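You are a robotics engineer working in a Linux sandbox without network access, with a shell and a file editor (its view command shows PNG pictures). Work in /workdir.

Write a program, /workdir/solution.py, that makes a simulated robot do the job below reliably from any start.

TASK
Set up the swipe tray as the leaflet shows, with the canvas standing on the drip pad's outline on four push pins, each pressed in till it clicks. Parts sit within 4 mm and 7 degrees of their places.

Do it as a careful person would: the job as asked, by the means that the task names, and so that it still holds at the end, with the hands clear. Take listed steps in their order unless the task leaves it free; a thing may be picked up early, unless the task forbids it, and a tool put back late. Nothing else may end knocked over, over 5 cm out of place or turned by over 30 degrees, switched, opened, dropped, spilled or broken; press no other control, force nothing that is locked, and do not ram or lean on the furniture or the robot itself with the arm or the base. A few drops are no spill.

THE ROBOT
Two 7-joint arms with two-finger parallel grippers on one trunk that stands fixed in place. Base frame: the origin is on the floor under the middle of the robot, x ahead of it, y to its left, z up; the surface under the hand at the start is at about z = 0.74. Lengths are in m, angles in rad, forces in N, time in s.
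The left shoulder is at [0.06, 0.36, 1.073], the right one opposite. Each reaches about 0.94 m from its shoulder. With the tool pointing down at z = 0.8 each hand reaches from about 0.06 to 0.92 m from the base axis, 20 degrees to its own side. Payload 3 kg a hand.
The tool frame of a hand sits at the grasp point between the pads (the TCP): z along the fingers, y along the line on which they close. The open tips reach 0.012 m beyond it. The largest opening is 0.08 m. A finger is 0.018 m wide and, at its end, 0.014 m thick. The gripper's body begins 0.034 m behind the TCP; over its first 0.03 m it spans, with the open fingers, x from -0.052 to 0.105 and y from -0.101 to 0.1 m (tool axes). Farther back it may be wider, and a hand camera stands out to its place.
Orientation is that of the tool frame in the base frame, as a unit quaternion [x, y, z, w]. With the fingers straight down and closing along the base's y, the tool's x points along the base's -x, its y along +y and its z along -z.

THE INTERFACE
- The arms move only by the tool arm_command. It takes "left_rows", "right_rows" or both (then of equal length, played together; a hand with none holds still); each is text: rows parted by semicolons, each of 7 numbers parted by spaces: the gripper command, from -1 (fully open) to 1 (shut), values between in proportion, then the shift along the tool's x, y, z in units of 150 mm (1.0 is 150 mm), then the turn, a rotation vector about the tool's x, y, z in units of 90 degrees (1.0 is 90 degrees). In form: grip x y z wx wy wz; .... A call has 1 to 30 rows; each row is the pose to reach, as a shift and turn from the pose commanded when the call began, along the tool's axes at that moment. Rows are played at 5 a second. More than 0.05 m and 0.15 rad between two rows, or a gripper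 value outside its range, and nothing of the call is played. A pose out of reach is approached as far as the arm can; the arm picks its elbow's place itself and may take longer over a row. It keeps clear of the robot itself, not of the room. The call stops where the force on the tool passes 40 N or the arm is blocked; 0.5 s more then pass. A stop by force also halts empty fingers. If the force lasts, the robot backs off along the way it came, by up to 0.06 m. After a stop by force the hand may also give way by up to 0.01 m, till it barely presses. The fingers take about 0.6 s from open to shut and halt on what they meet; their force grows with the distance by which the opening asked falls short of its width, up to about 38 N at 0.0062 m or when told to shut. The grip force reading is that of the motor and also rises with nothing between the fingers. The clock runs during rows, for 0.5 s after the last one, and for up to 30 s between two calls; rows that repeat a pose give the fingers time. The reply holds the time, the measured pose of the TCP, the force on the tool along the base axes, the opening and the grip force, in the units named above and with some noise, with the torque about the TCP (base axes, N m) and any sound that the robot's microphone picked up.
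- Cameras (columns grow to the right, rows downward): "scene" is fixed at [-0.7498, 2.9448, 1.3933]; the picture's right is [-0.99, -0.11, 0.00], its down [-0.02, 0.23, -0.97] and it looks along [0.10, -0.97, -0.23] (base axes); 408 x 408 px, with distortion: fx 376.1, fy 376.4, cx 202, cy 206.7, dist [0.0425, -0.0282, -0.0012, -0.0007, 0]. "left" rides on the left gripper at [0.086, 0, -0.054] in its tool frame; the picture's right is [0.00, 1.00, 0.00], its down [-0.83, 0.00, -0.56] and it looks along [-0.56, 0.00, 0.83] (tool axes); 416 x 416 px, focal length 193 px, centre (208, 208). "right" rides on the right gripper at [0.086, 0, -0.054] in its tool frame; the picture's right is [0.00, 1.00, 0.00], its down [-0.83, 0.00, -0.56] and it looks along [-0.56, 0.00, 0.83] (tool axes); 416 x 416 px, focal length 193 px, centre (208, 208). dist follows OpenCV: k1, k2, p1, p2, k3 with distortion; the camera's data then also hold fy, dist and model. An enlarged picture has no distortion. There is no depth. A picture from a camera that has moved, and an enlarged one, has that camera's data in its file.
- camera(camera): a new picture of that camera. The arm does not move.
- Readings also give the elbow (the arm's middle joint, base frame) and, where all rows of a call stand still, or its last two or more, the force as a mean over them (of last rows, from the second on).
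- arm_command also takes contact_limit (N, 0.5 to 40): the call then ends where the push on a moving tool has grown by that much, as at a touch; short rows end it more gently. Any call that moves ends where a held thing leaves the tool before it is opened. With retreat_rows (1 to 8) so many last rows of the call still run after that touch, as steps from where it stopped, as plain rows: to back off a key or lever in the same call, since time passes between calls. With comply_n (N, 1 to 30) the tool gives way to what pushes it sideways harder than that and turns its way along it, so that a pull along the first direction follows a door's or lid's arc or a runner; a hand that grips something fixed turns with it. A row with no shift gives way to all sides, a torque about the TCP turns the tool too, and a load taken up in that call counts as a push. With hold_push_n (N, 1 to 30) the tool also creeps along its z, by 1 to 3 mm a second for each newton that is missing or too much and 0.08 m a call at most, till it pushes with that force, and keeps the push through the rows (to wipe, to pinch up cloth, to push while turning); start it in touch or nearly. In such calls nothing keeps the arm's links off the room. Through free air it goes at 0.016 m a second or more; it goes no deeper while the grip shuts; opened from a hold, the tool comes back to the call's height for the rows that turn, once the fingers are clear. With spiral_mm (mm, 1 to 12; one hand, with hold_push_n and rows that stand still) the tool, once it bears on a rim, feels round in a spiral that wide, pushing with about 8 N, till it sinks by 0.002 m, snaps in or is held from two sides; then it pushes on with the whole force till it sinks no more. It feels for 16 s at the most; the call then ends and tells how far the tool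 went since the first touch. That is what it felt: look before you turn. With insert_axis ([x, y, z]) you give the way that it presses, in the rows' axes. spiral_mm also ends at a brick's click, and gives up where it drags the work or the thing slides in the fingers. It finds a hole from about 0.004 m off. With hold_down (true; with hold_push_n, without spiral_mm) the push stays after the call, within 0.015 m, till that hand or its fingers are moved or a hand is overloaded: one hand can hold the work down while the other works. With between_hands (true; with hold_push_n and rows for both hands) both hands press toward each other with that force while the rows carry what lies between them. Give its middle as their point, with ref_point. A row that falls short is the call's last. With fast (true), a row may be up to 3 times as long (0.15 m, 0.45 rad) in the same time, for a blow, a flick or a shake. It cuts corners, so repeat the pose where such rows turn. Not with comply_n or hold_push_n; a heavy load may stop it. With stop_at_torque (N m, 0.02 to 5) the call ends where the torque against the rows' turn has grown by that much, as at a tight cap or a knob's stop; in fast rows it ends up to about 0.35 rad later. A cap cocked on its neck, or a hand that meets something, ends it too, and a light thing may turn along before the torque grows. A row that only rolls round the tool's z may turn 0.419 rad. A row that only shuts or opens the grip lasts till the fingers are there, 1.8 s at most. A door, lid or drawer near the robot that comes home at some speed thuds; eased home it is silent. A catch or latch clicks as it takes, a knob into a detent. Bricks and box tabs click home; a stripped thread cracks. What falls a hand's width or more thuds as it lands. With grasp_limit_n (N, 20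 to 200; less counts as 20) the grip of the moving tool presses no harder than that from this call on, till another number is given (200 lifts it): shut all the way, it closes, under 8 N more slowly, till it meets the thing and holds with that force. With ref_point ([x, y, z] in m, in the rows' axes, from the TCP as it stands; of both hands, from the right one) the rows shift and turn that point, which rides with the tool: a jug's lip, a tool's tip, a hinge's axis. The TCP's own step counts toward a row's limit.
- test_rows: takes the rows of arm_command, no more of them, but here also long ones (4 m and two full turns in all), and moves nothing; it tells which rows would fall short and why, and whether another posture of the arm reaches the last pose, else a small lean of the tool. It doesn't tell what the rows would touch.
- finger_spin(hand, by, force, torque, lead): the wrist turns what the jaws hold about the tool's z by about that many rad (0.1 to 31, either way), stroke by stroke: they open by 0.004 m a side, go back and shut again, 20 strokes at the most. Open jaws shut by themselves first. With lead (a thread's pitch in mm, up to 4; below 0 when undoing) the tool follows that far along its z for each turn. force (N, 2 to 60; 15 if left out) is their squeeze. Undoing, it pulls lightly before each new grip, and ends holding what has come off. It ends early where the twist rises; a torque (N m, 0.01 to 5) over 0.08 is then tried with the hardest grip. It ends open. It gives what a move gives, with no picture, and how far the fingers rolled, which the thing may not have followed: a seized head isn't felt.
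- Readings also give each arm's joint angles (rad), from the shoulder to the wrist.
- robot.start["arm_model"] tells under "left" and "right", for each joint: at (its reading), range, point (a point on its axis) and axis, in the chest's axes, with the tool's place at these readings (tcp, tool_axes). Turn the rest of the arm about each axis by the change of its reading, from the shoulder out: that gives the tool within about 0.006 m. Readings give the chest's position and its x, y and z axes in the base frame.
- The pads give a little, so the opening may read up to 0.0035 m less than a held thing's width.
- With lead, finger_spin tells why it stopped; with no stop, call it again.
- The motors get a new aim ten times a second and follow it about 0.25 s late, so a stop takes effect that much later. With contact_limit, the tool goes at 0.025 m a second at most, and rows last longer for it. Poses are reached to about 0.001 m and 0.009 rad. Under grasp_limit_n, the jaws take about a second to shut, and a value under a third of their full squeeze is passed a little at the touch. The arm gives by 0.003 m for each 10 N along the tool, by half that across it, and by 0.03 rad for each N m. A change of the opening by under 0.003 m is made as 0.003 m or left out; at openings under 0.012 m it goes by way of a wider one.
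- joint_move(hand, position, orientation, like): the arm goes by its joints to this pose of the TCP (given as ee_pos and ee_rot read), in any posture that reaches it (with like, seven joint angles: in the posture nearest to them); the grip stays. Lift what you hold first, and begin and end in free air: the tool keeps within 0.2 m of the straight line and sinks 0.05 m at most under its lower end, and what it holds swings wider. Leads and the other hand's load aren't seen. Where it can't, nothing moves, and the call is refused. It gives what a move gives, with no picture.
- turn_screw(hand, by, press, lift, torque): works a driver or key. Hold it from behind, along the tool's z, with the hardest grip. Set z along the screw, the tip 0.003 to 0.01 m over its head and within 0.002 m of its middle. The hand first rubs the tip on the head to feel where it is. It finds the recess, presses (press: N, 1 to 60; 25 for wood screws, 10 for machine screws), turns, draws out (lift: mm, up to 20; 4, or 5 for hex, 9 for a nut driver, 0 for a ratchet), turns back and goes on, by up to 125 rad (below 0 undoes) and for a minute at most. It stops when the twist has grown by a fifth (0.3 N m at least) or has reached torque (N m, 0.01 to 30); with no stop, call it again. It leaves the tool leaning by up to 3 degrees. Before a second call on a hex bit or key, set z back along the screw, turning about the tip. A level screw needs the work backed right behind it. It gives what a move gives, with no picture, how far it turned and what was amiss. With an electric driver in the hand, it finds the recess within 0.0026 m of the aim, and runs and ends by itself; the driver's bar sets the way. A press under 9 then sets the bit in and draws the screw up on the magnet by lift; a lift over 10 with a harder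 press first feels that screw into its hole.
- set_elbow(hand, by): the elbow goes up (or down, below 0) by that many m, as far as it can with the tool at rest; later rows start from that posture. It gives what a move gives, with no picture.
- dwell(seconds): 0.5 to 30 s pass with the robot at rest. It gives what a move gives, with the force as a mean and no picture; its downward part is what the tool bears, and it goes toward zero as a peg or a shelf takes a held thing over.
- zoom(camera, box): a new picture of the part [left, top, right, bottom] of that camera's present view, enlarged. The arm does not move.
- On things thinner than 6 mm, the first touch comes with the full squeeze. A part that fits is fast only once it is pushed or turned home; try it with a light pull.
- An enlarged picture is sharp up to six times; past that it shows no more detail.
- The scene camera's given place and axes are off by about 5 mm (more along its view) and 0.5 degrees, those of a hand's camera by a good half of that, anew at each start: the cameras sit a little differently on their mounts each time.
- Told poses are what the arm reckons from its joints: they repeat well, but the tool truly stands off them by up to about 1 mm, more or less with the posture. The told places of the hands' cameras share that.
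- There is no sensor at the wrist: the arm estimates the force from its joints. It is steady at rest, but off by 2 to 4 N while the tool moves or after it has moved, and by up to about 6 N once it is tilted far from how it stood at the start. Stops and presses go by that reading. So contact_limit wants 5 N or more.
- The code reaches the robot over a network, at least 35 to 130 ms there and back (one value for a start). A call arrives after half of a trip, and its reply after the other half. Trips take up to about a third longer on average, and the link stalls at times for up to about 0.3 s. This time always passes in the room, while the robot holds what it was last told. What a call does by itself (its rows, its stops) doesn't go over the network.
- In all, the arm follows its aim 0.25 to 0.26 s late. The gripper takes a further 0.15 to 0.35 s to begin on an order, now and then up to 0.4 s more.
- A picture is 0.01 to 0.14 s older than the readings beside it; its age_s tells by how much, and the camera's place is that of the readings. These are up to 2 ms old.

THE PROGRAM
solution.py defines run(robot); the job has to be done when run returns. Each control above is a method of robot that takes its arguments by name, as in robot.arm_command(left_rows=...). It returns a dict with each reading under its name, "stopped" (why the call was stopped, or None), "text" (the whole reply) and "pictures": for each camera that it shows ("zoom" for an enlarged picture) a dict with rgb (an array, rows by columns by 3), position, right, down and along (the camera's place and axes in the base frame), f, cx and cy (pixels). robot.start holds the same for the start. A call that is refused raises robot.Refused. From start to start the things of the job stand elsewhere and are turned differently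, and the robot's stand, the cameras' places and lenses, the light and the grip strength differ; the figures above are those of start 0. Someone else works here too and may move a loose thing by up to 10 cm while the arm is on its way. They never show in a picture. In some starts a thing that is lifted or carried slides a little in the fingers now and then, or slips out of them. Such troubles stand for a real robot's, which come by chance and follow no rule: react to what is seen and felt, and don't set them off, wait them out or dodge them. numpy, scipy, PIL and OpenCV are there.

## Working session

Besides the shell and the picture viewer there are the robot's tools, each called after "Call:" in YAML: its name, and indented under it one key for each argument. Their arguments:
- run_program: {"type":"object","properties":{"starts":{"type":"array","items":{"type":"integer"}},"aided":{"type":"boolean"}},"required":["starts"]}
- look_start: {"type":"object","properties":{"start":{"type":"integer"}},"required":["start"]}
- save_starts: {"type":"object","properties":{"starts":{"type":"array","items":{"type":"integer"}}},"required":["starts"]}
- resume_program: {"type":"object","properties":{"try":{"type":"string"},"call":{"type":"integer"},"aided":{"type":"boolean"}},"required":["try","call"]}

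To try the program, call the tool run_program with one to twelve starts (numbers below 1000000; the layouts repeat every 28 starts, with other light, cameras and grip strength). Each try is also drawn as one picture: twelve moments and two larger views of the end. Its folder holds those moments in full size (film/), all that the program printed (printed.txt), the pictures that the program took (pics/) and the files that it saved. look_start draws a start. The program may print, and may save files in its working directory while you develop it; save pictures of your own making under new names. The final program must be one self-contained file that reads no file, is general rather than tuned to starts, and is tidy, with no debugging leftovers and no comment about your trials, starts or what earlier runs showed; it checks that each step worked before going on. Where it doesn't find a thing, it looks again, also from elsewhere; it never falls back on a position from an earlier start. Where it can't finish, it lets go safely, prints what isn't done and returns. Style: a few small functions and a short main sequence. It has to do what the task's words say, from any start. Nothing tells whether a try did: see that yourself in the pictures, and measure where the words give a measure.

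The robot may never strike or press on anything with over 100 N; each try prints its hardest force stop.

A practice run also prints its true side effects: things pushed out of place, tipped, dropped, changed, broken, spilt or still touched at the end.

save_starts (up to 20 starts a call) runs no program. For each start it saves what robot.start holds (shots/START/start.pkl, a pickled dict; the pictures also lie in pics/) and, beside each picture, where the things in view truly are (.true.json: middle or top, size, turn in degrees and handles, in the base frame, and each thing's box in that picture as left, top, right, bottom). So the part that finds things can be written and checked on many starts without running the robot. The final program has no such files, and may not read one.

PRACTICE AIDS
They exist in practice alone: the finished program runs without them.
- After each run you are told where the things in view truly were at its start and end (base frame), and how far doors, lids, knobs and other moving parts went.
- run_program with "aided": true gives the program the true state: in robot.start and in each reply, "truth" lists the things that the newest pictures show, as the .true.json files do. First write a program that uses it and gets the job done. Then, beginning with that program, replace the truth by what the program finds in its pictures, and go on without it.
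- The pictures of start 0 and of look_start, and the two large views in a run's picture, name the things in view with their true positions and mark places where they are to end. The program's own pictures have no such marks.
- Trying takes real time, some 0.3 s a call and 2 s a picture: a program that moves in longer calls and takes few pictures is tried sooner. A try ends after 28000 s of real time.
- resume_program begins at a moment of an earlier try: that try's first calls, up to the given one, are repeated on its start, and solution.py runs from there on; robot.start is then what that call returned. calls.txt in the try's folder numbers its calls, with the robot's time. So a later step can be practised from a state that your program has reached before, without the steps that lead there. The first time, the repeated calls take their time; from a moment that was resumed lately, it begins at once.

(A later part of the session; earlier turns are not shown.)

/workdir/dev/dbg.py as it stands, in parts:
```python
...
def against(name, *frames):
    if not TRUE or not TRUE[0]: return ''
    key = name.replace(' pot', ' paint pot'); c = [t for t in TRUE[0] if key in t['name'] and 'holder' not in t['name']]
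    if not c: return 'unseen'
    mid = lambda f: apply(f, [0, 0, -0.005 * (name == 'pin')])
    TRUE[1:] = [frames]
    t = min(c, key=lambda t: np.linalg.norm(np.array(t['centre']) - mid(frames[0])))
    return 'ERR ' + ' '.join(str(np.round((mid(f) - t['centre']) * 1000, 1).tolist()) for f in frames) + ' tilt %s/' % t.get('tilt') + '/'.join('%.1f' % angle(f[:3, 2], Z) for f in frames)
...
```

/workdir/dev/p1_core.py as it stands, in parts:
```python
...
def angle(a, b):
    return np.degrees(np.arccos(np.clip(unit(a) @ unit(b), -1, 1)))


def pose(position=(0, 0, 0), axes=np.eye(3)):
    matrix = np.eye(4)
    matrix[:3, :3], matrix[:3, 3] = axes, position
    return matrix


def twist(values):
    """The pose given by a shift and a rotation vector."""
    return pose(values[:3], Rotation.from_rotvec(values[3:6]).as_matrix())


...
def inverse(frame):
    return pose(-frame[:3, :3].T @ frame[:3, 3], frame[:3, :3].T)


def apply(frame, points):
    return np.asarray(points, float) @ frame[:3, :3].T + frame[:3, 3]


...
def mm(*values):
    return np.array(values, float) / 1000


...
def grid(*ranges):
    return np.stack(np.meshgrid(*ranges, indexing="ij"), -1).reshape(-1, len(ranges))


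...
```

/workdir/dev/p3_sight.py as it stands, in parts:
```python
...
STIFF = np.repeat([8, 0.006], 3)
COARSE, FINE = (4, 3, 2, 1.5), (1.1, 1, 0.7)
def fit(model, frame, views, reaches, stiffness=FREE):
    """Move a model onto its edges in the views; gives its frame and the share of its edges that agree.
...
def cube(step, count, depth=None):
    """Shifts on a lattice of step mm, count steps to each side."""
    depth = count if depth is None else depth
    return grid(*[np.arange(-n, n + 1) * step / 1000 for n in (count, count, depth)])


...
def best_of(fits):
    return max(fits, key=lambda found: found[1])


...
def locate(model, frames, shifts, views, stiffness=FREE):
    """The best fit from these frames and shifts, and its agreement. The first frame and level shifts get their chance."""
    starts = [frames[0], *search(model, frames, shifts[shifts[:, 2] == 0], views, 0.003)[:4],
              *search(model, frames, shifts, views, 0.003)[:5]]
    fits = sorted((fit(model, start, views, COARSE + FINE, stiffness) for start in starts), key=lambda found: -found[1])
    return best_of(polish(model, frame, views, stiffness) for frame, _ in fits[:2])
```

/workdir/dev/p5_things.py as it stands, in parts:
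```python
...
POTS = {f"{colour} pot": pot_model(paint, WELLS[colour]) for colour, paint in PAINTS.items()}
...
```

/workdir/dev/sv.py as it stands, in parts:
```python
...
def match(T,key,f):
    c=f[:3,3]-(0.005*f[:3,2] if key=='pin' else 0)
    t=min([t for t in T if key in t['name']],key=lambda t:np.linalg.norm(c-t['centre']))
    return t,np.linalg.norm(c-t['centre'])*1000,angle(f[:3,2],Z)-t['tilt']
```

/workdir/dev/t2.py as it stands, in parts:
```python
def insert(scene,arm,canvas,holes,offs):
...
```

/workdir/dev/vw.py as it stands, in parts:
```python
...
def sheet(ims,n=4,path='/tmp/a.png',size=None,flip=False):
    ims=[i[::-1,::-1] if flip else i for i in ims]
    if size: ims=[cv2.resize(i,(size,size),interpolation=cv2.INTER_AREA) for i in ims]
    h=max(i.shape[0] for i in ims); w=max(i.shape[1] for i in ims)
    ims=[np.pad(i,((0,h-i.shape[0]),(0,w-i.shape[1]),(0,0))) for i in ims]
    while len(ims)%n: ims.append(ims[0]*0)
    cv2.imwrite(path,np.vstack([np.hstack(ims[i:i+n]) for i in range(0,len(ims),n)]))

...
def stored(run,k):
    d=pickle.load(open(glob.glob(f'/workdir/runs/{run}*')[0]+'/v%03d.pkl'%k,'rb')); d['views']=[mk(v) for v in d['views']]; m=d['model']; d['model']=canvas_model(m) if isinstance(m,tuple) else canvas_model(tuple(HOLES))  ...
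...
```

```bash
cd /workdir && awk '{n=substr($1,2)+0} n>=660 && n<=730' runs/034_start111/log.txt | cut -c1-250; echo; awk '{n=substr($1,2)+0} n>=535 && n<=660' runs/034_start117/log.txt | cut -c1-250
```

```text
c662 inspect yellow pot [621.5 -235.3 774.8 | tilt 0.4 dir -97.2 yaw 0.2] 0.7034 [0.4, -0.9, -1.2] [0.7] ERR [0.5, 0.7, -0.2] [0.2, 1.6, 1.0] tilt 0/0.4/0.1 #131
c662 STEP put_in card 0 164.3 
c666 inspect card [667.8 -350.1 787.3 | tilt 3.0 dir 3.2 yaw 0.1] 0.7292 [-0.3, -0.4, 0.2] [0.73, 0.71, 0.72, 0.41, 0.36, 0.36, 0.31] ERR [0.8, -0.1, 0.3] [1.1, 0.3, 0.1] tilt 3/3.0/0.0 #132
c666 plan card 0 right 2.464 
c670 confirm [667.9 -350.0 787.3 | tilt 3.0 dir 2.7 yaw -0.5] 0.5822 [0.1, 0.1, -0.0] #133
c672 gripped right card [669.0 -329.5 815.9 | tilt 174.0 dir -119.4 yaw -90.0] [17.9 -0.3 30.4 | tilt 175.0 dir -0.8 yaw -90.4] 0.008 0.0081 2 
c673 carry 55 [828.9, 872.4, 819.5, 854.7] 
c674     arm_command ['stopped in row 7 (right hand): the force on the tool passed its limit '] 
c674 SLIP card [586.7 -334.0 809.8 | tilt 2.1 dir 15.9 yaw 15.4] [582.1 -314.0 838.5 | tilt 174.6 dir -97.1 yaw -74.8] 
c674 TROUBLE the card has slipped out read:607 < play:624 < carry:767 < deliver:1668 < lay_off:1728 < advance:1750 < install:1760 < put_in:1973 < persist:2130 
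c682 board [420.4 -64.3 752.9 | tilt 0.0 dir -2.7 yaw -7.1] 0.431 0.431 [-56.8, 21.0, -0.0] #134
c684 board [420.0 -64.1 752.9 | tilt 0.0 dir -20.4 yaw -7.1] 0.5172 0.5172 [-57.3, 21.2, 0.0] #135
c690 board anew [420.3 -63.7 752.9 | tilt 0.0 dir -36.6 yaw -6.9] 0.8233 [0.3, 0.4, -0.0] #136
c696 survey (75, -300) [420.3 -63.7 752.9 | tilt 0.0 dir -36.6 yaw -6.9] #137
c696 found card 0 [580.0 -325.7 787.1 | tilt 0.0 dir -36.6 yaw -6.9] 0.6745 
c696 STEP put_in card 1 169.4 
c700 inspect card [576.5 -327.4 787.0 | tilt 4.7 dir 173.6 yaw -6.8] 0.647 [-3.6, -1.7, -0.1] [0.24, 0.24, 0.65, 0.65, 0.3, 0.27, 0.29] ERR [0.5, -0.4, -0.0] [4.0, 1.3, 0.1] tilt 5/4.7/0.0 #138
c700 plan card 0 right 8.669 
c700 plan card 0 left 9.545 
c700 plan card 1 right 9.746 
c700 plan card 1 left 13.1 
c704 confirm [575.4 -327.4 787.0 | tilt 4.7 dir 173.7 yaw -6.6] 0.565 [-1.1, 0.0, -0.0] #139
c706 gripped right card [576.1 -327.5 820.5 | tilt 154.6 dir 173.0 yaw 173.3] [-14.7 0.0 30.1 | tilt 149.9 dir 0.2 yaw -179.9] 0.069 0.0694 2 
c707 carry 50 [849.5, 876.9, 824.3, 859.5] 
c709 board [419.7 -63.5 752.9 | tilt 0.0 dir -49.3 yaw -6.9] 0.5876 0.5871 [-0.7, 0.2, 0.0] #140
c711 in hand card [-14.2 -0.2 30.6 | tilt 150.5 dir 0.5 yaw -179.5] 0.7337 0.7337 [0.4, -0.2, 0.5] 0.5615 0.0694 ERR [-0.3, 0.1, -0.4] [-0.4, 0.7, -0.2] tilt 1/0.7/0.2 #141
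c711 over [439.3 93.2 790.9 | tilt 0.0 dir -36.6 yaw 83.1] [440.9 96.2 859.2 | tilt 149.8 dir -97.0 yaw -97.1] 8 
c713 down [0.0, 0.0, 0.0] [-0.3, -0.2, 0.6] [1.1, 0.8, -1.9] 
c720 inspect card [439.3 94.7 791.0 | tilt 4.3 dir 78.0 yaw -97.2] 0.6245 [0.2, 1.7, -0.5] [0.62, 0.62] ERR [-0.7, -0.3, -0.0] [-0.9, -2.0, 0.4] tilt 4/4.3/0.3 #142
c720 STEP put_in stylus 0 174.2 
c725 inspect stylus [562.6 -444.9 813.3 | tilt 3.7 dir -149.3 yaw -7.0] 0.6703 [-1.1, -0.3, -0.7] [0.67] ERR [0.6, 0.1, -0.7] [1.6, 0.4, 0.1] tilt 4/3.7/0.0 #143
c725 plan stylus 0 right 2.452 
c729 confirm [562.7 -445.1 813.3 | tilt 3.7 dir -149.2 yaw 0.1] 0.4161 [0.1, -0.1, 0.0] #144

c536 down [0.0, 0.0, 0.0] [0.4, 0.2, 0.3] [0.0, 1.8, 0.6] 
c543 inspect teal pot [619.8 145.6 774.8 | tilt 0.8 dir -159.4 yaw 0.1] 0.6389 [-1.2, -0.7, -0.4] [0.64] ERR [0.8, 0.6, -0.2] [2.0, 1.2, 0.2] tilt 0/0.8/0.1 #107
c543 STEP put_in navy pot 0 135.8 
c548 inspect navy pot [405.8 -154.0 771.2 | tilt 0.5 dir -136.9 yaw -9.1] 0.7875 [-3.0, 1.4, -0.6] [] ERR [0.8, 1.0, 0.2] [3.9, -0.4, 0.9] tilt 0/0.5/0.0 #108
c548 plan navy pot 0 right 1.541 
c552 confirm [405.8 -154.0 771.2 | tilt 0.5 dir -136.9 yaw -0.0] 0.6466 [-0.0, 0.0, 0.0] #109
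c554 gripped right navy pot [406.2 -153.9 791.6 | tilt 179.5 dir 44.9 yaw -0.1] [-0.5 0.2 20.4 | tilt 180.0 dir 156.9 yaw -0.1] 0.04999 0.0491 4 
c555 lifted [0.7, 0.5, -1.1] 0.2 
c556 carry 42 [803.7, 821.4, 795.2, 821.4] 
c558 board [477.7 114.6 753.2 | tilt 0.0 dir -69.6 yaw 0.2] 0.7644 0.7644 [0.5, -1.1, -0.0] #110
c559 in hand navy pot [-0.7 -2.1 21.6 | tilt 175.5 dir 101.4 yaw -0.1] 0.3325 0.4525 [-0.2, -2.3, 1.2] 4.477 0.0459 ERR [10.9, -11.4, 8.6] [9.1, -12.7, 9.8] tilt 4/4.6/0.1 #111
c560 over [620.7 86.0 774.9 | tilt 0.0 dir -70.9 yaw 120.3] [621.1 85.9 822.7 | tilt 175.2 dir -161.9 yaw -59.7] 8 
c562     arm_command ['stopped in row 1 (right hand): the force on the tool changed by as muc'] 
c562 down [0.0, 0.0, 0.0] [0.4, -0.5, 23.5] [0.7, 0.6, 0.5] 
c565     arm_command ['stopped in row 1 (right hand): the force on the tool changed by as muc'] 
c565 down [2.5, 0.0, 0.0] [2.3, -0.3, 23.2] [0.9, 0.6, -1.2] 
c568     arm_command ['stopped in row 1 (right hand): the force on the tool changed by as muc'] 
c568 down [-2.5, 0.0, 0.0] [-1.7, 0.8, 22.7] [-1.0, 0.0, -0.1] 
c571     arm_command ['stopped in row 1 (right hand): the force on the tool changed by as muc'] 
c571 down [0.0, 2.5, 0.0] [-0.2, 2.8, 22.8] [0.2, -0.3, 0.7] 
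c574     arm_command ['stopped in row 1 (right hand): the force on the tool changed by as muc'] 
c574 down [0.0, -2.5, 0.0] [0.6, -2.4, 21.7] [-0.9, 2.1, -0.5] 
c575 TROUBLE the navy pot has met something on its way down set_down:1508 < deliver:1677 < lay_off:1728 < advance:1750 < install:1760 < put_in:1973 < persist:2130 
c580     joint_move ['heard: thud', 'stopped (right hand): the held thing left the tool; the commanded pose'] 
c580 SLIP navy pot [608.6 -4.2 1063.6 | tilt 6.9 dir -78.8 yaw 107.5] [609.0 -7.8 1085.0 | tilt 171.5 dir 133.0 yaw -72.5] 
c580 TROUBLE the navy pot has slipped out read:607 < swing:644 < travel:727 < go:699 < park:1126 < use:1130 < glance:1155 < spot_board:1174 < follow_board:1183 < regroup:1995 < persist:2127 
c587 board [476.4 115.7 753.2 | tilt 0.0 dir -70.5 yaw 0.1] 0.832 0.8319 [-0.8, 0.0, -0.0] #112
c593 board anew [477.1 115.8 753.2 | tilt 0.0 dir -69.6 yaw 0.1] 0.7814 [0.7, 0.1, -0.0] #113
c599 survey (75, -150) [477.1 115.8 753.2 | tilt 0.0 dir -69.6 yaw 0.1] #114
c599 found navy pot 0 [573.9 59.5 774.9 | tilt 0.0 dir 0.0 yaw 0.0] 0.8024 
c599 STEP put_in navy pot 2 143.1 
c604 inspect navy pot [571.8 62.9 774.5 | tilt 179.0 dir 68.0 yaw 175.9] 0.5514 [-2.1, 3.3, -0.3] [] ERR [-1.2, -0.1, -0.5] [0.9, -3.5, -0.1] tilt 180/179.0/0.0 #115
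c604 plan navy pot 0 left inf 
c604 plan navy pot 0 right inf 
c604 plan navy pot 1 left inf 
c604 plan navy pot 1 right inf 
c604 plan navy pot 2 left inf 
c604 plan navy pot 2 right 19.27 
c604 plan navy pot 3 left 17.5 
c604 plan navy pot 3 right 17.86 
c604 plan navy pot 4 left 4.919 
c604 plan navy pot 4 right 5.104 
c608 confirm [571.7 63.1 774.5 | tilt 179.0 dir 68.0 yaw 180.0] 0.542 [-0.2, 0.3, 0.0] #116
c610 gripped left navy pot [573.5 62.5 779.4 | tilt 160.5 dir 177.9 yaw 0.6] [0.1 -0.3 5.2 | tilt 19.8 dir -0.2 yaw -179.7] 0.04316 0.0428 4 
c611 carry 32 [792.6, 840.7, 780.4, 791.8] 
c613 board [478.4 119.5 753.2 | tilt 0.0 dir -71.8 yaw -0.0] 0.7365 0.7364 [1.3, 3.7, 0.0] #117
c614 in hand navy pot [-1.9 -1.1 6.1 | tilt 33.6 dir 1.1 yaw -174.6] 0.4426 0.6721 [-1.9, -0.8, 0.9] 13.76 0.0428 ERR [0.0, 1.0, -0.4] [0.6, 0.4, 1.8] tilt 88/86.4/100.2 #118
c615 carry 11 [789.7, 794.8, 783.4, 794.8] 
c617 board [478.1 125.0 753.2 | tilt 0.0 dir -70.3 yaw -0.2] 0.7595 0.7591 [1.0, 9.1, -0.0] #119
c620 board [476.3 115.6 753.2 | tilt 0.0 dir -68.3 yaw 0.1] 0.8752 0.8752 [-0.8, -0.2, -0.0] #120
c625 board anew [477.0 115.6 753.2 | tilt 0.0 dir -68.4 yaw 0.1] 0.7976 [0.7, -0.0, -0.0] #121
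c627 carry 85 [787.6, 844.1, 783.4, 794.8] 
c630 board [478.0 121.9 753.2 | tilt 0.0 dir -71.7 yaw -0.1] 0.7373 0.735 [1.0, 6.3, 0.0] #122
c631 in hand navy pot [-1.9 -1.2 6.2 | tilt 33.6 dir 1.3 yaw 0.0] 0.6644 0.6644 [-0.0, -0.0, 0.2] 0.1141 0.0428 ERR [-1.1, 0.5, -0.7] [-1.2, 0.4, -0.6] tilt 101/100.0/100.0 #123
c631 over [532.5 -129.3 777.9 | tilt 100.0 dir 60.1 yaw 59.2] [531.3 -132.9 795.0 | tilt 133.6 dir 60.6 yaw 60.2] 8 
c639 inspect navy pot [531.9 -131.8 769.8 | tilt 79.1 dir 60.2 yaw -70.4] 0.6135 [-0.3, -2.3, -7.8] [] ERR [0.9, 1.2, -1.2] [1.2, 3.5, 6.6] tilt 80/79.1/100.1 #124
c639 plan navy pot 0 right 6.233 
c639 plan navy pot 0 left inf 
c643 confirm [531.4 -132.3 769.8 | tilt 79.1 dir 60.5 yaw 60.5] 0.6482 [-0.5, -0.5, -0.0] #125
c645 gripped right navy pot [542.9 -113.5 778.4 | tilt 160.8 dir -119.5 yaw 60.0] [-17.3 -0.4 15.2 | tilt 120.2 dir -0.1 yaw -0.4] 0.04999 0.0491 2 
c646 carry 85 [790.8, 836.9, 797.5, 823.6] 
c649 board [477.7 115.0 753.2 | tilt 0.0 dir -66.3 yaw 0.3] 0.7463 0.7443 [0.7, -0.6, -0.0] #126
c650 in hand navy pot [-17.4 -0.4 15.3 | tilt 120.0 dir -0.1 yaw -0.4] 0.7103 0.7103 [-0.1, -0.0, 0.1] 0.1738 0.0491 ERR [0.7, -1.0, 0.1] [0.8, -1.0, 0.3] tilt 3/0.5/0.4 #127
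c650 over [620.5 85.9 774.9 | tilt 0.0 dir -68.4 yaw -45.0] [624.1 83.1 823.9 | tilt 120.3 dir 134.9 yaw 135.4] 4 
c652 down [0.0, 0.0, 0.0] [-0.4, -0.3, 1.5] [2.8, -1.3, 7.5] 
c659 inspect navy pot [619.7 85.8 774.9 | tilt 0.3 dir -142.4 yaw 0.1] 0.685 [-0.4, 0.1, -1.5] [0.69] ERR [-0.3, -0.2, -0.1] [0.1, -0.3, 1.4] tilt 0/0.3/0.3 #128
c659 STEP put_in umber pot 0 160.3 
```

```bash
cd /workdir && grep "feel\|push\|eased\|snap\|click" runs/034_start115/log.txt | cut -c1-160; echo; awk '{n=substr($1,2)+0} n>=415 && n<=470' runs/034_start113/log.txt | cut -c1-250; echo;  awk '{n=substr($1,2)+0} n>=252 && n<=310' runs/034_start112/log.txt | cut -c1-250
```

```text
c104 feel [0.2, -0.5, 6.1] [-1.1, 2.0, 0.4] 
c105    push 0.802 [-1.6, 1.9, 2.8] 
c106    push 0.802 [-2.7, 2.5, 7.5] 
c107    push 0.802 [-1.9, -0.5, 8.6] 
c108    push 0.8015 [-1.2, -1.9, 11.9] 
c109    push 0.801 [-2.9, 0.5, 14.1] 
c110    push 0.8003 [-1.2, 0.6, 15.1] 
c111    push 0.7984 [-0.1, -0.9, 14.8] 
c112    push 0.798 [-1.1, 0.1, 18.6] 
c113    push 0.7979 [-1.7, 0.5, 20.9] 
c114    push 0.7979 [-3.0, 1.4, 25.2] 
c115    push 0.7978 [-3.7, 2.4, 28.1] 
c116     arm_command ['heard: snap'] 
c116    push 0.7974 [-2.4, 3.2, 31.6] 
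c118    eased 0.001603 [2.2, -1.4, 4.6] True 
c160 feel [-0.5, 0.3, 7.1] [-0.1, 0.2, -0.1] 
c161    push 0.7951 [-0.6, 0.9, 3.0] 
c162    push 0.7951 [-1.4, 1.8, 6.7] 
c163    push 0.7948 [-2.0, 2.2, 8.8] 
c164    push 0.7946 [-3.0, 3.6, 12.3] 
c165    push 0.7922 [-1.7, 2.0, 9.5] 
c166     arm_command ['heard: snap'] 
c166    push 0.7908 [-2.2, 3.0, 11.4] 
c167    push 0.7907 [-2.8, 3.6, 14.1] 
c168    push 0.7907 [-1.3, 3.0, 15.2] 
c169    push 0.7906 [-2.1, 4.3, 19.1] 
c170    push 0.7905 [-2.6, 4.9, 21.3] 
c171    push 0.7904 [-3.5, 4.8, 24.7] 
c174    eased 0.002594 [1.4, -2.7, 2.2] True 
c216 feel [-0.1, 0.2, 7.1] [-1.3, 0.1, -0.2] 
c217    push 0.7957 [0.9, -0.5, 2.9] 
c218    push 0.7956 [-1.1, 1.7, 8.6] 
c219    push 0.7956 [-1.7, 2.0, 11.3] 
c220    push 0.7955 [-2.0, 2.7, 13.2] 
c221    push 0.7946 [-1.9, 3.0, 15.8] 
c222    push 0.7942 [0.3, 2.1, 16.3] 
c223    push 0.7938 [-0.2, 2.6, 17.7] 
c224     arm_command ['heard: snap'] 
c224    push 0.7911 [0.7, 0.5, 18.7] 
c225    push 0.791 [0.1, 1.9, 22.2] 
c226    push 0.791 [-0.3, 2.4, 24.9] 
c228    eased 0.002629 [0.2, -2.5, 3.3] True 
c271 feel [0.2, -0.1, 5.1] [0.3, 1.7, 1.5] 
c272    push 0.7945 [-0.6, 1.9, 4.0] 
c273    push 0.7945 [-1.7, 3.2, 10.5] 
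c274    push 0.7944 [-2.2, 4.1, 13.5] 
c275    push 0.7942 [-2.4, 4.8, 16.1] 
c276    push 0.7937 [0.8, 3.7, 16.5] 
c277     arm_command ['heard: snap'] 
c277    push 0.7906 [-0.3, 4.8, 16.3] 
c278    push 0.7901 [0.9, 4.4, 18.4] 
c279    push 0.7901 [0.3, 5.4, 22.7] 
c280    push 0.7898 [-1.4, 4.6, 27.8] 
c282    eased 0.0008488 [0.9, -0.4, 0.2] True 

c415 board [376.5 -87.8 752.9 | tilt 0.0 dir -46.4 yaw -0.1] 0.6958 0.6958 [-0.9, -1.9, -0.0] #78
c416 in hand copper pot [0.3 -0.1 20.5 | tilt 179.8 dir -67.2 yaw -59.8] 0.6935 0.6935 [0.1, -0.3, 0.1] 0.1353 0.0487 ERR [-0.3, 0.2, -0.9] [-0.6, 0.1, -0.8] tilt 0/0.3/0.3 #79
c417 over [520.7 4.4 774.6 | tilt 0.0 dir -37.8 yaw 119.9] [521.9 4.4 821.6 | tilt 179.8 dir 104.9 yaw -60.1] 8 
c419     arm_command ['stopped in row 1 (right hand): the force on the tool changed by as muc'] 
c419 down [0.0, 0.0, 0.0] [-0.3, 0.4, 0.4] [1.8, 0.0, 1.6] 
c426 inspect copper pot [520.3 4.6 774.8 | tilt 0.0 dir 132.3 yaw 0.1] 0.7153 [-0.2, -0.2, -0.2] [0.72] ERR [0.3, -0.4, -0.2] [0.5, -0.2, 0.0] tilt 0/0.0/0.2 #80
c426 STEP put_in teal pot 0 117.6 
c431 inspect teal pot [510.1 -419.2 771.4 | tilt 0.1 dir -12.2 yaw -5.4] 0.7815 [-4.1, 2.4, -0.2] [] ERR [0.1, -0.2, 0.4] [4.2, -2.6, 0.6] tilt 0/0.1/0.0 #81
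c431 plan teal pot 0 right 1.547 
c436 confirm [510.2 -419.4 771.4 | tilt 0.1 dir -12.2 yaw 0.0] 0.7847 [0.1, -0.1, -0.0] #82
c438 gripped right teal pot [510.1 -419.3 790.8 | tilt 179.7 dir -127.6 yaw -165.3] [-0.1 0.1 19.4 | tilt 179.7 dir -56.4 yaw -165.3] 0.04999 0 4 
c438 TROUBLE the fingers missed the teal pot pick:1595 < advance:1749 < install:1760 < put_in:1973 < persist:2130 
c446 board [376.5 -85.5 752.9 | tilt 0.0 dir -28.7 yaw -0.0] 0.8449 0.8449 [-0.9, 0.3, -0.0] #83
c451 board anew [377.0 -85.5 752.9 | tilt 0.0 dir -38.1 yaw 0.0] 0.7882 [0.5, 0.0, -0.0] #84
c457 survey (75, -300) [377.0 -85.5 752.9 | tilt 0.0 dir -38.1 yaw 0.0] #85
c457 found teal pot 0 [535.0 -367.5 771.6 | tilt 0.0 dir 0.0 yaw 0.0] 0.8827 
c457 STEP put_in teal pot 1 121.4 
c461 inspect teal pot [532.5 -368.6 770.9 | tilt 0.1 dir -133.7 yaw -22.5] 0.7715 [-2.5, -1.1, -0.7] [] ERR [0.5, 0.4, -0.1] [3.0, 1.5, 0.6] tilt 0/0.1/0.0 #86
c461 plan teal pot 0 right 1.707 
c465 confirm [532.6 -368.9 770.9 | tilt 0.1 dir -133.7 yaw 0.0] 0.7556 [0.1, -0.3, -0.0] #87
c467 gripped right teal pot [532.7 -368.8 791.1 | tilt 169.8 dir -1.5 yaw 179.7] [3.8 0.3 19.9 | tilt 169.8 dir -178.6 yaw 179.6] 0.04999 0.049 4 
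c468 lifted [2.1, -0.6, -0.7] 0.6 
c469 carry 34 [803.3, 841.3, 794.8, 821.0] 

c252 STEP pin_canvas 4 0 59.38 
c256 inspect canvas [478.4 -35.4 761.1 | tilt 0.2 dir -82.9 yaw 89.3] 0.6899 [1.5, -1.3, 0.1] [] ERR [0.4, 0.6, 0.1] [-1.1, 1.9, -0.0] tilt 0/0.2/0.2 #50
c260 inspect pin [719.3 332.5 750.3 | tilt 179.9 dir 144.3 yaw 160.5] 0.6971 [1.9, -1.0, -1.3] [] ERR [0.3, 0.5, -0.7] [-1.6, 1.5, 0.7] tilt 180/179.9/180.0 #51
c260 plan pin 0 left inf 
c260 plan pin 0 right inf 
c260 plan pin 1 left inf 
c260 plan pin 1 right inf 
c260 plan pin 3 left 5.774 
c260 plan pin 3 right inf 
c264 confirm [719.4 331.9 750.3 | tilt 179.9 dir 144.3 yaw 180.0] 0.4545 [0.1, -0.6, 0.0] #52
c266 gripped left pin [720.5 337.9 765.8 | tilt 130.0 dir -105.0 yaw -105.0] [-8.3 -0.3 14.2 | tilt 50.0 dir 179.9 yaw 80.2] 0.02468 0.0232 4 
c267 carry 56 [777.6, 798.6, 767.5, 777.6] 
c269 board [476.8 -34.4 753.0 | tilt 0.0 dir -48.7 yaw -0.2] 0.6363 0.6363 [0.1, 0.5, -0.0] #53
c270 in hand pin [-6.6 -0.6 14.8 | tilt 44.4 dir -177.8 yaw 80.3] 0.6557 0.6557 [1.7, -0.4, 0.6] 5.869 0.0232 ERR [-1.0, 0.0, -1.1] [-1.2, -0.9, -0.2] tilt 94/99.4/93.8 #54
c270 TROUBLE the pin cannot be put down as it is held deliver:1667 < lay_off:1728 < advance:1750 < install:1760 < pin_canvas:1836 < persist:2130 
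c276 board [477.2 -33.8 753.0 | tilt 0.0 dir -73.4 yaw 0.2] 0.8031 0.8031 [0.5, 1.1, -0.0] #55
c281 board anew [477.3 -35.4 753.0 | tilt 0.0 dir -12.6 yaw 0.0] 0.7277 [0.1, -1.6, -0.0] #56
c284 carry 51 [780.8, 787.4, 774.8, 785.0] 
c286 board [476.8 -34.2 753.0 | tilt 0.0 dir -32.0 yaw -0.1] 0.633 0.6325 [-0.5, 1.2, -0.0] #57
c287 in hand pin [-6.4 -0.7 15.0 | tilt 44.5 dir -177.8 yaw -0.0] 0.6305 0.6305 [0.2, -0.1, 0.2] 0.1235 0.0232 ERR [0.2, 0.8, -1.1] [0.1, 0.6, -0.8] tilt 108/113.8/113.9 #58
c287 over [532.2 264.6 763.5 | tilt 114.0 dir -150.0 yaw 29.6] [542.3 270.0 785.5 | tilt 158.2 dir -146.5 yaw 31.1] 8 
c290 STEP pin_canvas 4 1 71.4 
c294 inspect canvas [478.0 -35.4 760.8 | tilt 0.3 dir -5.2 yaw 89.3] 0.6605 [-0.9, 0.4, -0.2] [] ERR [0.0, 0.6, -0.2] [1.0, 0.1, 0.1] tilt 0/0.3/0.2 #59
c298 inspect pin [534.5 267.8 760.6 | tilt 94.3 dir -146.7 yaw 41.6] 0.7421 [2.3, 2.8, -2.3] [] ERR [-0.3, 0.5, 0.0] [-2.9, -2.7, 4.0] tilt 94/94.3/113.9 #60
c298 plan pin 0 left inf 
c298 plan pin 0 right inf 
c298 plan pin 1 left 3.713 
c302 confirm [534.9 267.5 760.6 | tilt 94.3 dir -146.7 yaw 33.3] 0.7468 [0.4, -0.3, -0.0] #61
c304 gripped left pin [525.2 262.3 766.2 | tilt 155.7 dir 33.1 yaw -146.8] [-7.5 -0.5 9.5 | tilt 110.0 dir -0.1 yaw 0.1] 0.02208 0.0208 2 
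c305 carry 18 [777.7, 788.0, 777.9, 788.0] 
c307 board [476.8 -34.4 753.0 | tilt 0.0 dir -26.3 yaw -0.2] 0.6334 0.6334 [-0.5, 1.0, -0.0] #62
c308 in hand pin [-7.4 -0.4 9.6 | tilt 110.1 dir -0.1 yaw 0.1] 0.552 0.552 [0.1, 0.0, 0.1] 0.081 0.0208 ERR [-0.6, -0.1, 1.0] [-0.4, -0.1, 1.1] tilt 42/43.4/43.4 #63
c308 over [587.2 264.7 766.0 | tilt 43.5 dir -150.0 yaw 30.0] [585.2 263.3 788.6 | tilt 153.4 dir -150.1 yaw -149.9] 8 
```

```bash
cd /workdir && sed -n '668,682p' runs/034_start111/calls.txt | cut -c1-420; ls runs/034_start111 | head; ls runs/034_start111/pics | wc -l; python3 - <<'E'
from dev.st import *
ims=[]
for run,k in (('034_start111',133),('034_start111',138),('034_start117',111),('034_start117',110)):
    d=stored(run,k)
    for v in d['views']:
        ims.append(big(v,d['model'],d['frame'],2,fine=False)[::-1,::-1].copy())
sheet(ims,3,size=560)
E
```

```text
668 1212.6 s arm_command
669 1214.8 s arm_command
670 1214.9 s zoom
671 1217.7 s arm_command
672 1218.9 s arm_command
673 1220.2 s arm_command
674 1222.0 s arm_command
675 1223.1 s dwell
676 1224.2 s dwell
677 1225.4 s arm_command
678 1226.4 s arm_command
679 1227.3 s arm_command
680 1229.8 s joint_move
681 1233.2 s joint_move
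682 1233.3 s zoom
calls.txt
film
film.png
log.txt
pics
printed.txt
s0000.pkl
s0052.pkl
s0084.pkl
s0142.pkl
498
```

View /tmp/a.png

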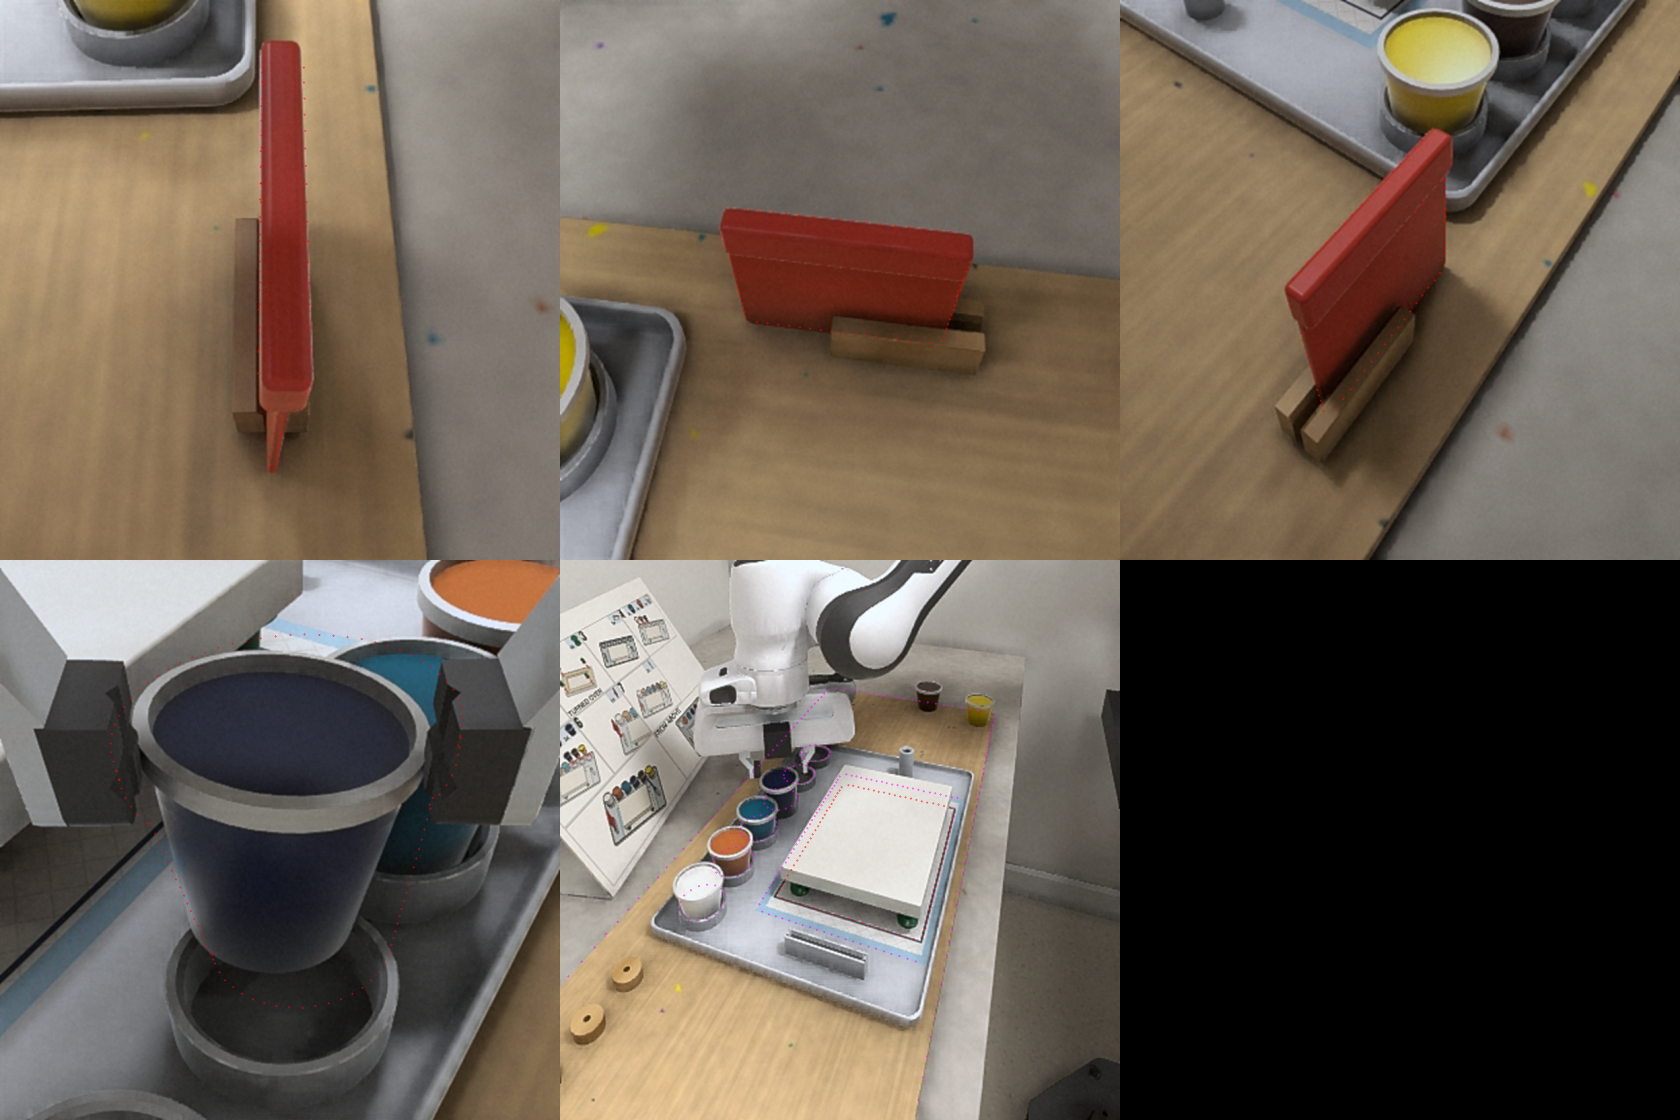

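```bash
cd /workdir && cat > /tmp/h2.py <<'E'
import sys; sys.path.insert(0,'/workdir')
from dev.st import *
import re
cases=[]
for r in sorted(glob.glob('runs/02[4-9]*')+glob.glob('runs/03*')):
    for l in open(r+'/log.txt'):
        m=re.match(r'c\d+ in hand (.*?) \[.*?\] (\S+) (\S+) \[.*#(\d+)$',l.strip())
        if m and float(m.group(2))<0.5 and m.group(1) not in('canvas',) and 'ERR' in l: cases.append((r[5:],int(m.group(4)),m.group(1)))
CAM=pose(mm(86,0,-54),np.column_stack([[0,1,0],[-.829,0,-.559],[-.559,0,.829]]))
def err(d,name,f):
    key=name.replace(' pot',' paint pot'); c=[t for t in d['truth'][0] if key in t['name'] and 'holder' not in t['name']]
    if not c: return None
    mid=apply(f,[0,0,-0.005*(name=='pin')]); t=min(c,key=lambda t:np.linalg.norm(np.array(t['centre'])-mid))
    return '%4.1f/%3.0f'%(np.linalg.norm(mid-t['centre'])*1000,angle(f[:3,2],Z)-t.get('tilt',0))
for run,k,name in cases[int(sys.argv[1])::2]:
    d=stored(run,k); m=d['model']; v=d['views']; new,old=d['frames']
    if m is None: m=POTS[name]
    tool=v[0].told@inverse(CAM); pivot=tool[:3,3]
    f0,a0=best_of([fit(m,old,v,FINE,STIFF),fit(m,old,v,COARSE+FINE,STIFF/8)])
    if a0>=0.5: continue
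    out=[]
    for sh in (cube(3,3), mm(*grid(range(-21,22,3),(-3,0,3),range(-12,19,3)))@tool[:3,:3].T):
        fits=[(f0,a0+0.12)]; t0=time.time()
        for roll in (0,-8,8):
            spins=np.r_[grid((roll,),(0,-4,4,*range(-48,49,8)),(0,)),grid((roll,),(0,),range(-40,41,8))]
            swung=[tool@twist(np.r_[0,0,0,np.radians(s)])@inverse(tool)@old for s in spins]
            fits.append(locate(m,swung,sh,v,STIFF/30))
        f,a=best_of(fits); out+=[err(d,name,f),round(float(a),2),'%.0fs'%(time.time()-t0)]
    print(run,k,name,'%.2f'%a0,'old',err(d,name,old),out,flush=True)
E
export OMP_NUM_THREADS=1 OPENBLAS_NUM_THREADS=1; (timeout 550 python3 /tmp/h2.py 0 > /tmp/h2_0.txt 2>&1 &  timeout 550 python3 /tmp/h2.py 1 > /tmp/h2_1.txt 2>&1; wait); cat /tmp/h2_0.txt /tmp/h2_1.txt | sort
```

```text
025_start6 18 pin 0.40 old  3.1/  1 [' 1.2/ -0', 0.76, '2s', ' 1.2/ -0', 0.76, '2s']
025_start7 25 pin 0.49 old  8.0/-13 ['20.6/-35', 0.82, '2s', '20.3/-35', 0.8, '2s']
025_start7 31 pin 0.48 old  1.4/  0 [' 0.5/ -0', 0.72, '2s', ' 0.6/ -0', 0.72, '2s']
025_start7 55 pin 0.35 old  3.2/  6 [' 0.7/  1', 0.86, '2s', ' 0.7/  1', 0.86, '2s']
026_start1 156 umber pot 0.38 old  0.6/ -1 [' 4.5/  7', 0.61, '2s', ' 1.1/  2', 0.8, '2s']
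026_start1 158 umber pot 0.50 old  7.5/-10 ['12.9/ -7', 0.62, '2s', '12.9/ -7', 0.62, '2s']
026_start1 71 pin 0.40 old  1.8/ -2 [' 1.4/  0', 0.75, '2s', ' 1.4/  0', 0.75, '2s']
026_start6 28 pin 0.38 old  2.5/ -2 [' 1.3/ -0', 0.83, '2s', ' 1.3/ -0', 0.83, '2s']
027_start10 17 pin 0.32 old  4.4/  0 [' 1.3/ -1', 0.62, '3s', ' 1.3/ -1', 0.65, '2s']
027_start12 114 pin 0.35 old  2.8/  2 [' 0.5/ -0', 0.75, '2s', ' 0.5/ -0', 0.75, '2s']
030_start20 22 pin 0.42 old  2.9/ -1 ['11.0/ 44', 0.7, '2s', ' 6.3/ 43', 0.66, '2s']
030_start21 19 pin 0.22 old  1.7/ -4 [' 0.7/ -1', 0.66, '2s', ' 0.6/ -2', 0.66, '2s']
031_start25 92 copper pot 0.27 old 19.3/-48 [' 0.5/ -5', 0.63, '3s', ' 2.2/ -1', 0.6, '3s']
032_start78 152 yellow pot 0.32 old 10.1/  0 [' 0.7/  0', 0.69, '3s', ' 0.7/  0', 0.69, '3s']
032_start80 114 umber pot 0.47 old  1.7/  1 ['13.4/ 21', 0.61, '2s', '12.5/  8', 0.6, '2s']
032_start82 104 teal pot 0.40 old  3.2/-10 [' 1.7/ -0', 0.74, '3s', ' 1.7/ -0', 0.74, '3s']
033_start100 31 pin 0.32 old  7.5/  0 [' 1.2/ -0', 0.79, '2s', ' 1.2/ -0', 0.79, '2s']
033_start101 108 copper pot 0.18 old 19.5/-46 [' 0.9/ -2', 0.69, '3s', ' 1.0/ -2', 0.67, '3s']
033_start102 105 yellow pot 0.34 old 12.2/-37 [' 1.5/ -1', 0.73, '3s', ' 1.5/ -1', 0.75, '3s']
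033_start102 109 yellow pot 0.32 old 10.6/-49 [' 1.3/ -1', 0.66, '3s', ' 1.0/ -2', 0.66, '3s']
033_start103 84 copper pot 0.26 old 24.5/-20 [' 0.8/  0', 0.75, '3s', ' 0.8/  0', 0.75, '3s']
033_start105 17 pin 0.34 old  9.4/ -1 [' 0.3/ -0', 0.68, '2s', ' 0.3/ -0', 0.65, '2s']
033_start105 47 pin 0.39 old  3.6/  1 [' 0.5/ -0', 0.66, '2s', ' 0.3/ -0', 0.66, '2s']
033_start106 45 pin 0.32 old  7.9/ -3 [' 1.1/ -1', 0.68, '2s', ' 1.1/ -0', 0.69, '2s']
034_start109 43 pin 0.35 old  0.4/  1 [' 2.9/ 33', 0.65, '2s', ' 0.4/  2', 0.65, '2s']
034_start113 111 card 0.36 old  9.7/ -7 ['15.0/ 15', 0.61, '3s', ' 9.1/ 13', 0.64, '3s']
034_start117 106 teal pot 0.45 old  4.4/  0 [' 1.6/  1', 0.72, '3s', ' 1.6/  1', 0.72, '3s']
034_start117 111 navy pot 0.38 old 18.5/ -4 [' 1.0/ -0', 0.7, '3s', ' 2.4/ -1', 0.67, '3s']
034_start117 118 navy pot 0.47 old  1.9/ 12 [' 1.2/ -3', 0.64, '2s', ' 1.1/ -2', 0.65, '3s']
```

```bash
cd /workdir && grep -n "card" runs/034_start113/log.txt | cut -c1-260 | tail -14; grep -A8 "in hand card" runs/034_start113/log.txt | cut -c1-200 | head -24; python3 - <<'E'
from dev.st import *
ims=[]
d=stored('034_start113',111)
for v in d['views']:
    ims.append(big(v,d['model'],d['frame'],2,fine=False)[::-1,::-1].copy())
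sheet(ims,2,size=700)
E
```

```text
316:c562 plan card 0 right 2.593 
318:c568 gripped right card [568.3 -329.8 816.1 | tilt 174.2 dir -121.2 yaw -89.9] [17.3 -0.2 30.2 | tilt 175.0 dir -0.9 yaw -89.9] 0.008 0.0081 2 
321:c573 in hand card [-0.3 4.5 45.7 | tilt 153.1 dir -17.6 yaw -92.5] 0.348 0.5832 [-17.7, 4.7, 15.4] 22.21 0.0072 ERR [-12.5, -3.1, -8.0] [3.8, 1.4, 8.8] tilt 7/22.3/0.2 #111
324:c578 in hand card [0.5 4.2 44.4 | tilt 153.1 dir -17.0 yaw -92.3] 0.5197 0.5197 [0.8, -0.3, -1.2] 0.238 0.0072 ERR [8.9, 2.1, -10.3] [9.0, 2.2, -11.7] tilt 15/0.2/0.2 #113
327:c587 inspect card [361.6 98.1 767.8 | tilt 111.9 dir 89.7 yaw -89.4] 0.7904 [-14.8, 26.8, -23.1] [0.39, 0.4] ERR [-0.4, 0.1, -0.2] [14.4, -26.7, 22.9] tilt 113/111.9/0.3 #114
328:c587 plan card 0 left 13.73 
329:c587 plan card 0 right 13.61 
330:c587 plan card 1 left inf 
331:c587 plan card 1 right inf 
333:c593 gripped left card [361.6 130.6 765.2 | tilt 148.2 dir -90.2 yaw 89.8] [-29.0 0.1 14.9 | tilt 99.9 dir 0.1 yaw 1.9] 0.07 0.0693 4 
336:c598 in hand card [-28.7 0.1 15.4 | tilt 99.3 dir -0.0 yaw 0.1] 0.5748 0.5748 [0.3, 0.1, 0.5] 0.6101 0.069 ERR [-0.0, 0.0, 0.1] [0.0, 0.6, -0.1] tilt 1/0.4/0.2 #117
339:c606 inspect card [376.8 67.8 792.9 | tilt 1.0 dir -24.3 yaw -90.1] 0.5682 [-0.6, -4.9, 1.7] [0.35, 0.35] ERR [-1.2, -2.2, 1.9] [-0.7, 2.7, 0.2] tilt 4/1.0/0.1 #118
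375:c670 STEP put_in card 0 168.7 
376:c675 inspect card [377.1 72.7 791.1 | tilt 0.2 dir -157.7 yaw 90.1] 0.5223 [0.4, 5.1, -1.9] [0.52, 0.52] ERR [-0.9, 2.7, 0.1] [-1.3, -2.5, 1.9] tilt 4/0.2/1.0 #134
c573 in hand card [-0.3 4.5 45.7 | tilt 153.1 dir -17.6 yaw -92.5] 0.348 0.5832 [-17.7, 4.7, 15.4] 22.21 0.0072 ERR [-12.5, -3.1, -8.0] [3.8, 1.4, 8.8] tilt 7/22.3/0.2 #111
c574 carry 54 [846.2, 881.9, 832.4, 867.6] 
c576 board [376.3 -88.1 752.9 | tilt 0.0 dir -43.6 yaw -0.2] 0.7386 0.7386 [-0.7, -2.6, -0.0] #112
c578 in hand card [0.5 4.2 44.4 | tilt 153.1 dir -17.0 yaw -92.3] 0.5197 0.5197 [0.8, -0.3, -1.2] 0.238 0.0072 ERR [8.9, 2.1, -10.3] [9.0, 2.2, -11.7] tilt 15/0.2/0.2 #113
c578 over [376.9 72.5 790.9 | tilt 0.0 dir -38.1 yaw -90.0] [396.5 74.8 867.8 | tilt 153.2 dir -162.7 yaw 177.9] 8 
c580 down [0.0, 0.0, 0.0] [-0.3, -1.0, -0.2] [0.7, -0.8, 2.3] 
c587 inspect card [361.6 98.1 767.8 | tilt 111.9 dir 89.7 yaw -89.4] 0.7904 [-14.8, 26.8, -23.1] [0.39, 0.4] ERR [-0.4, 0.1, -0.2] [14.4, -26.7, 22.9] tilt 113/111.9/0.3 #114
c587 plan card 0 left 13.73 
c587 plan card 0 right 13.61 
c587 plan card 1 left inf 
c587 plan card 1 right inf 
c591 confirm [361.5 97.8 767.8 | tilt 111.9 dir 90.1 yaw -89.1] 0.4699 [-0.1, -0.3, 0.0] #115
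--
c598 in hand card [-28.7 0.1 15.4 | tilt 99.3 dir -0.0 yaw 0.1] 0.5748 0.5748 [0.3, 0.1, 0.5] 0.6101 0.069 ERR [-0.0, 0.0, 0.1] [0.0, 0.6, -0.1] tilt 1/0.4/0.2 #117
c598 over [376.9 72.5 790.9 | tilt 0.0 dir -38.1 yaw -90.0] [377.1 82.4 857.0 | tilt 99.7 dir -89.6 yaw -88.8] 8 
c600 down [0.0, 0.0, 0.0] [0.4, 0.3, 0.3] [-1.7, -2.1, 0.7] 
c606 inspect card [376.8 67.8 792.9 | tilt 1.0 dir -24.3 yaw -90.1] 0.5682 [-0.6, -4.9, 1.7] [0.35, 0.35] ERR [-1.2, -2.2, 1.9] [-0.7, 2.7, 0.2] tilt 4/1.0/0.1 #118
c606 STEP put_in stylus 0 156.2 
c611 inspect stylus [564.5 -446.2 814.4 | tilt 1.5 dir -129.9 yaw 0.0] 0.6713 [-0.7, 0.1, 0.2] [0.67] ERR [0.5, -0.2, 0.4] [1.2, -0.4, 0.1] tilt 1/1.5/0.0 #119
c611 plan stylus 0 right 2.576 
c615 confirm [564.5 -446.0 814.4 | tilt 1.5 dir -130.0 yaw -0.0] 0.4426 [0.0, 0.2, 0.0] #120
c617 gripped right stylus [563.7 -447.0 849.8 | tilt 169.6 dir 125.6 yaw -44.7] [6.3 -0.0 34.9 | tilt 169.9 dir -178.9 yaw -45.4] 0.0087 0.009 2 
```

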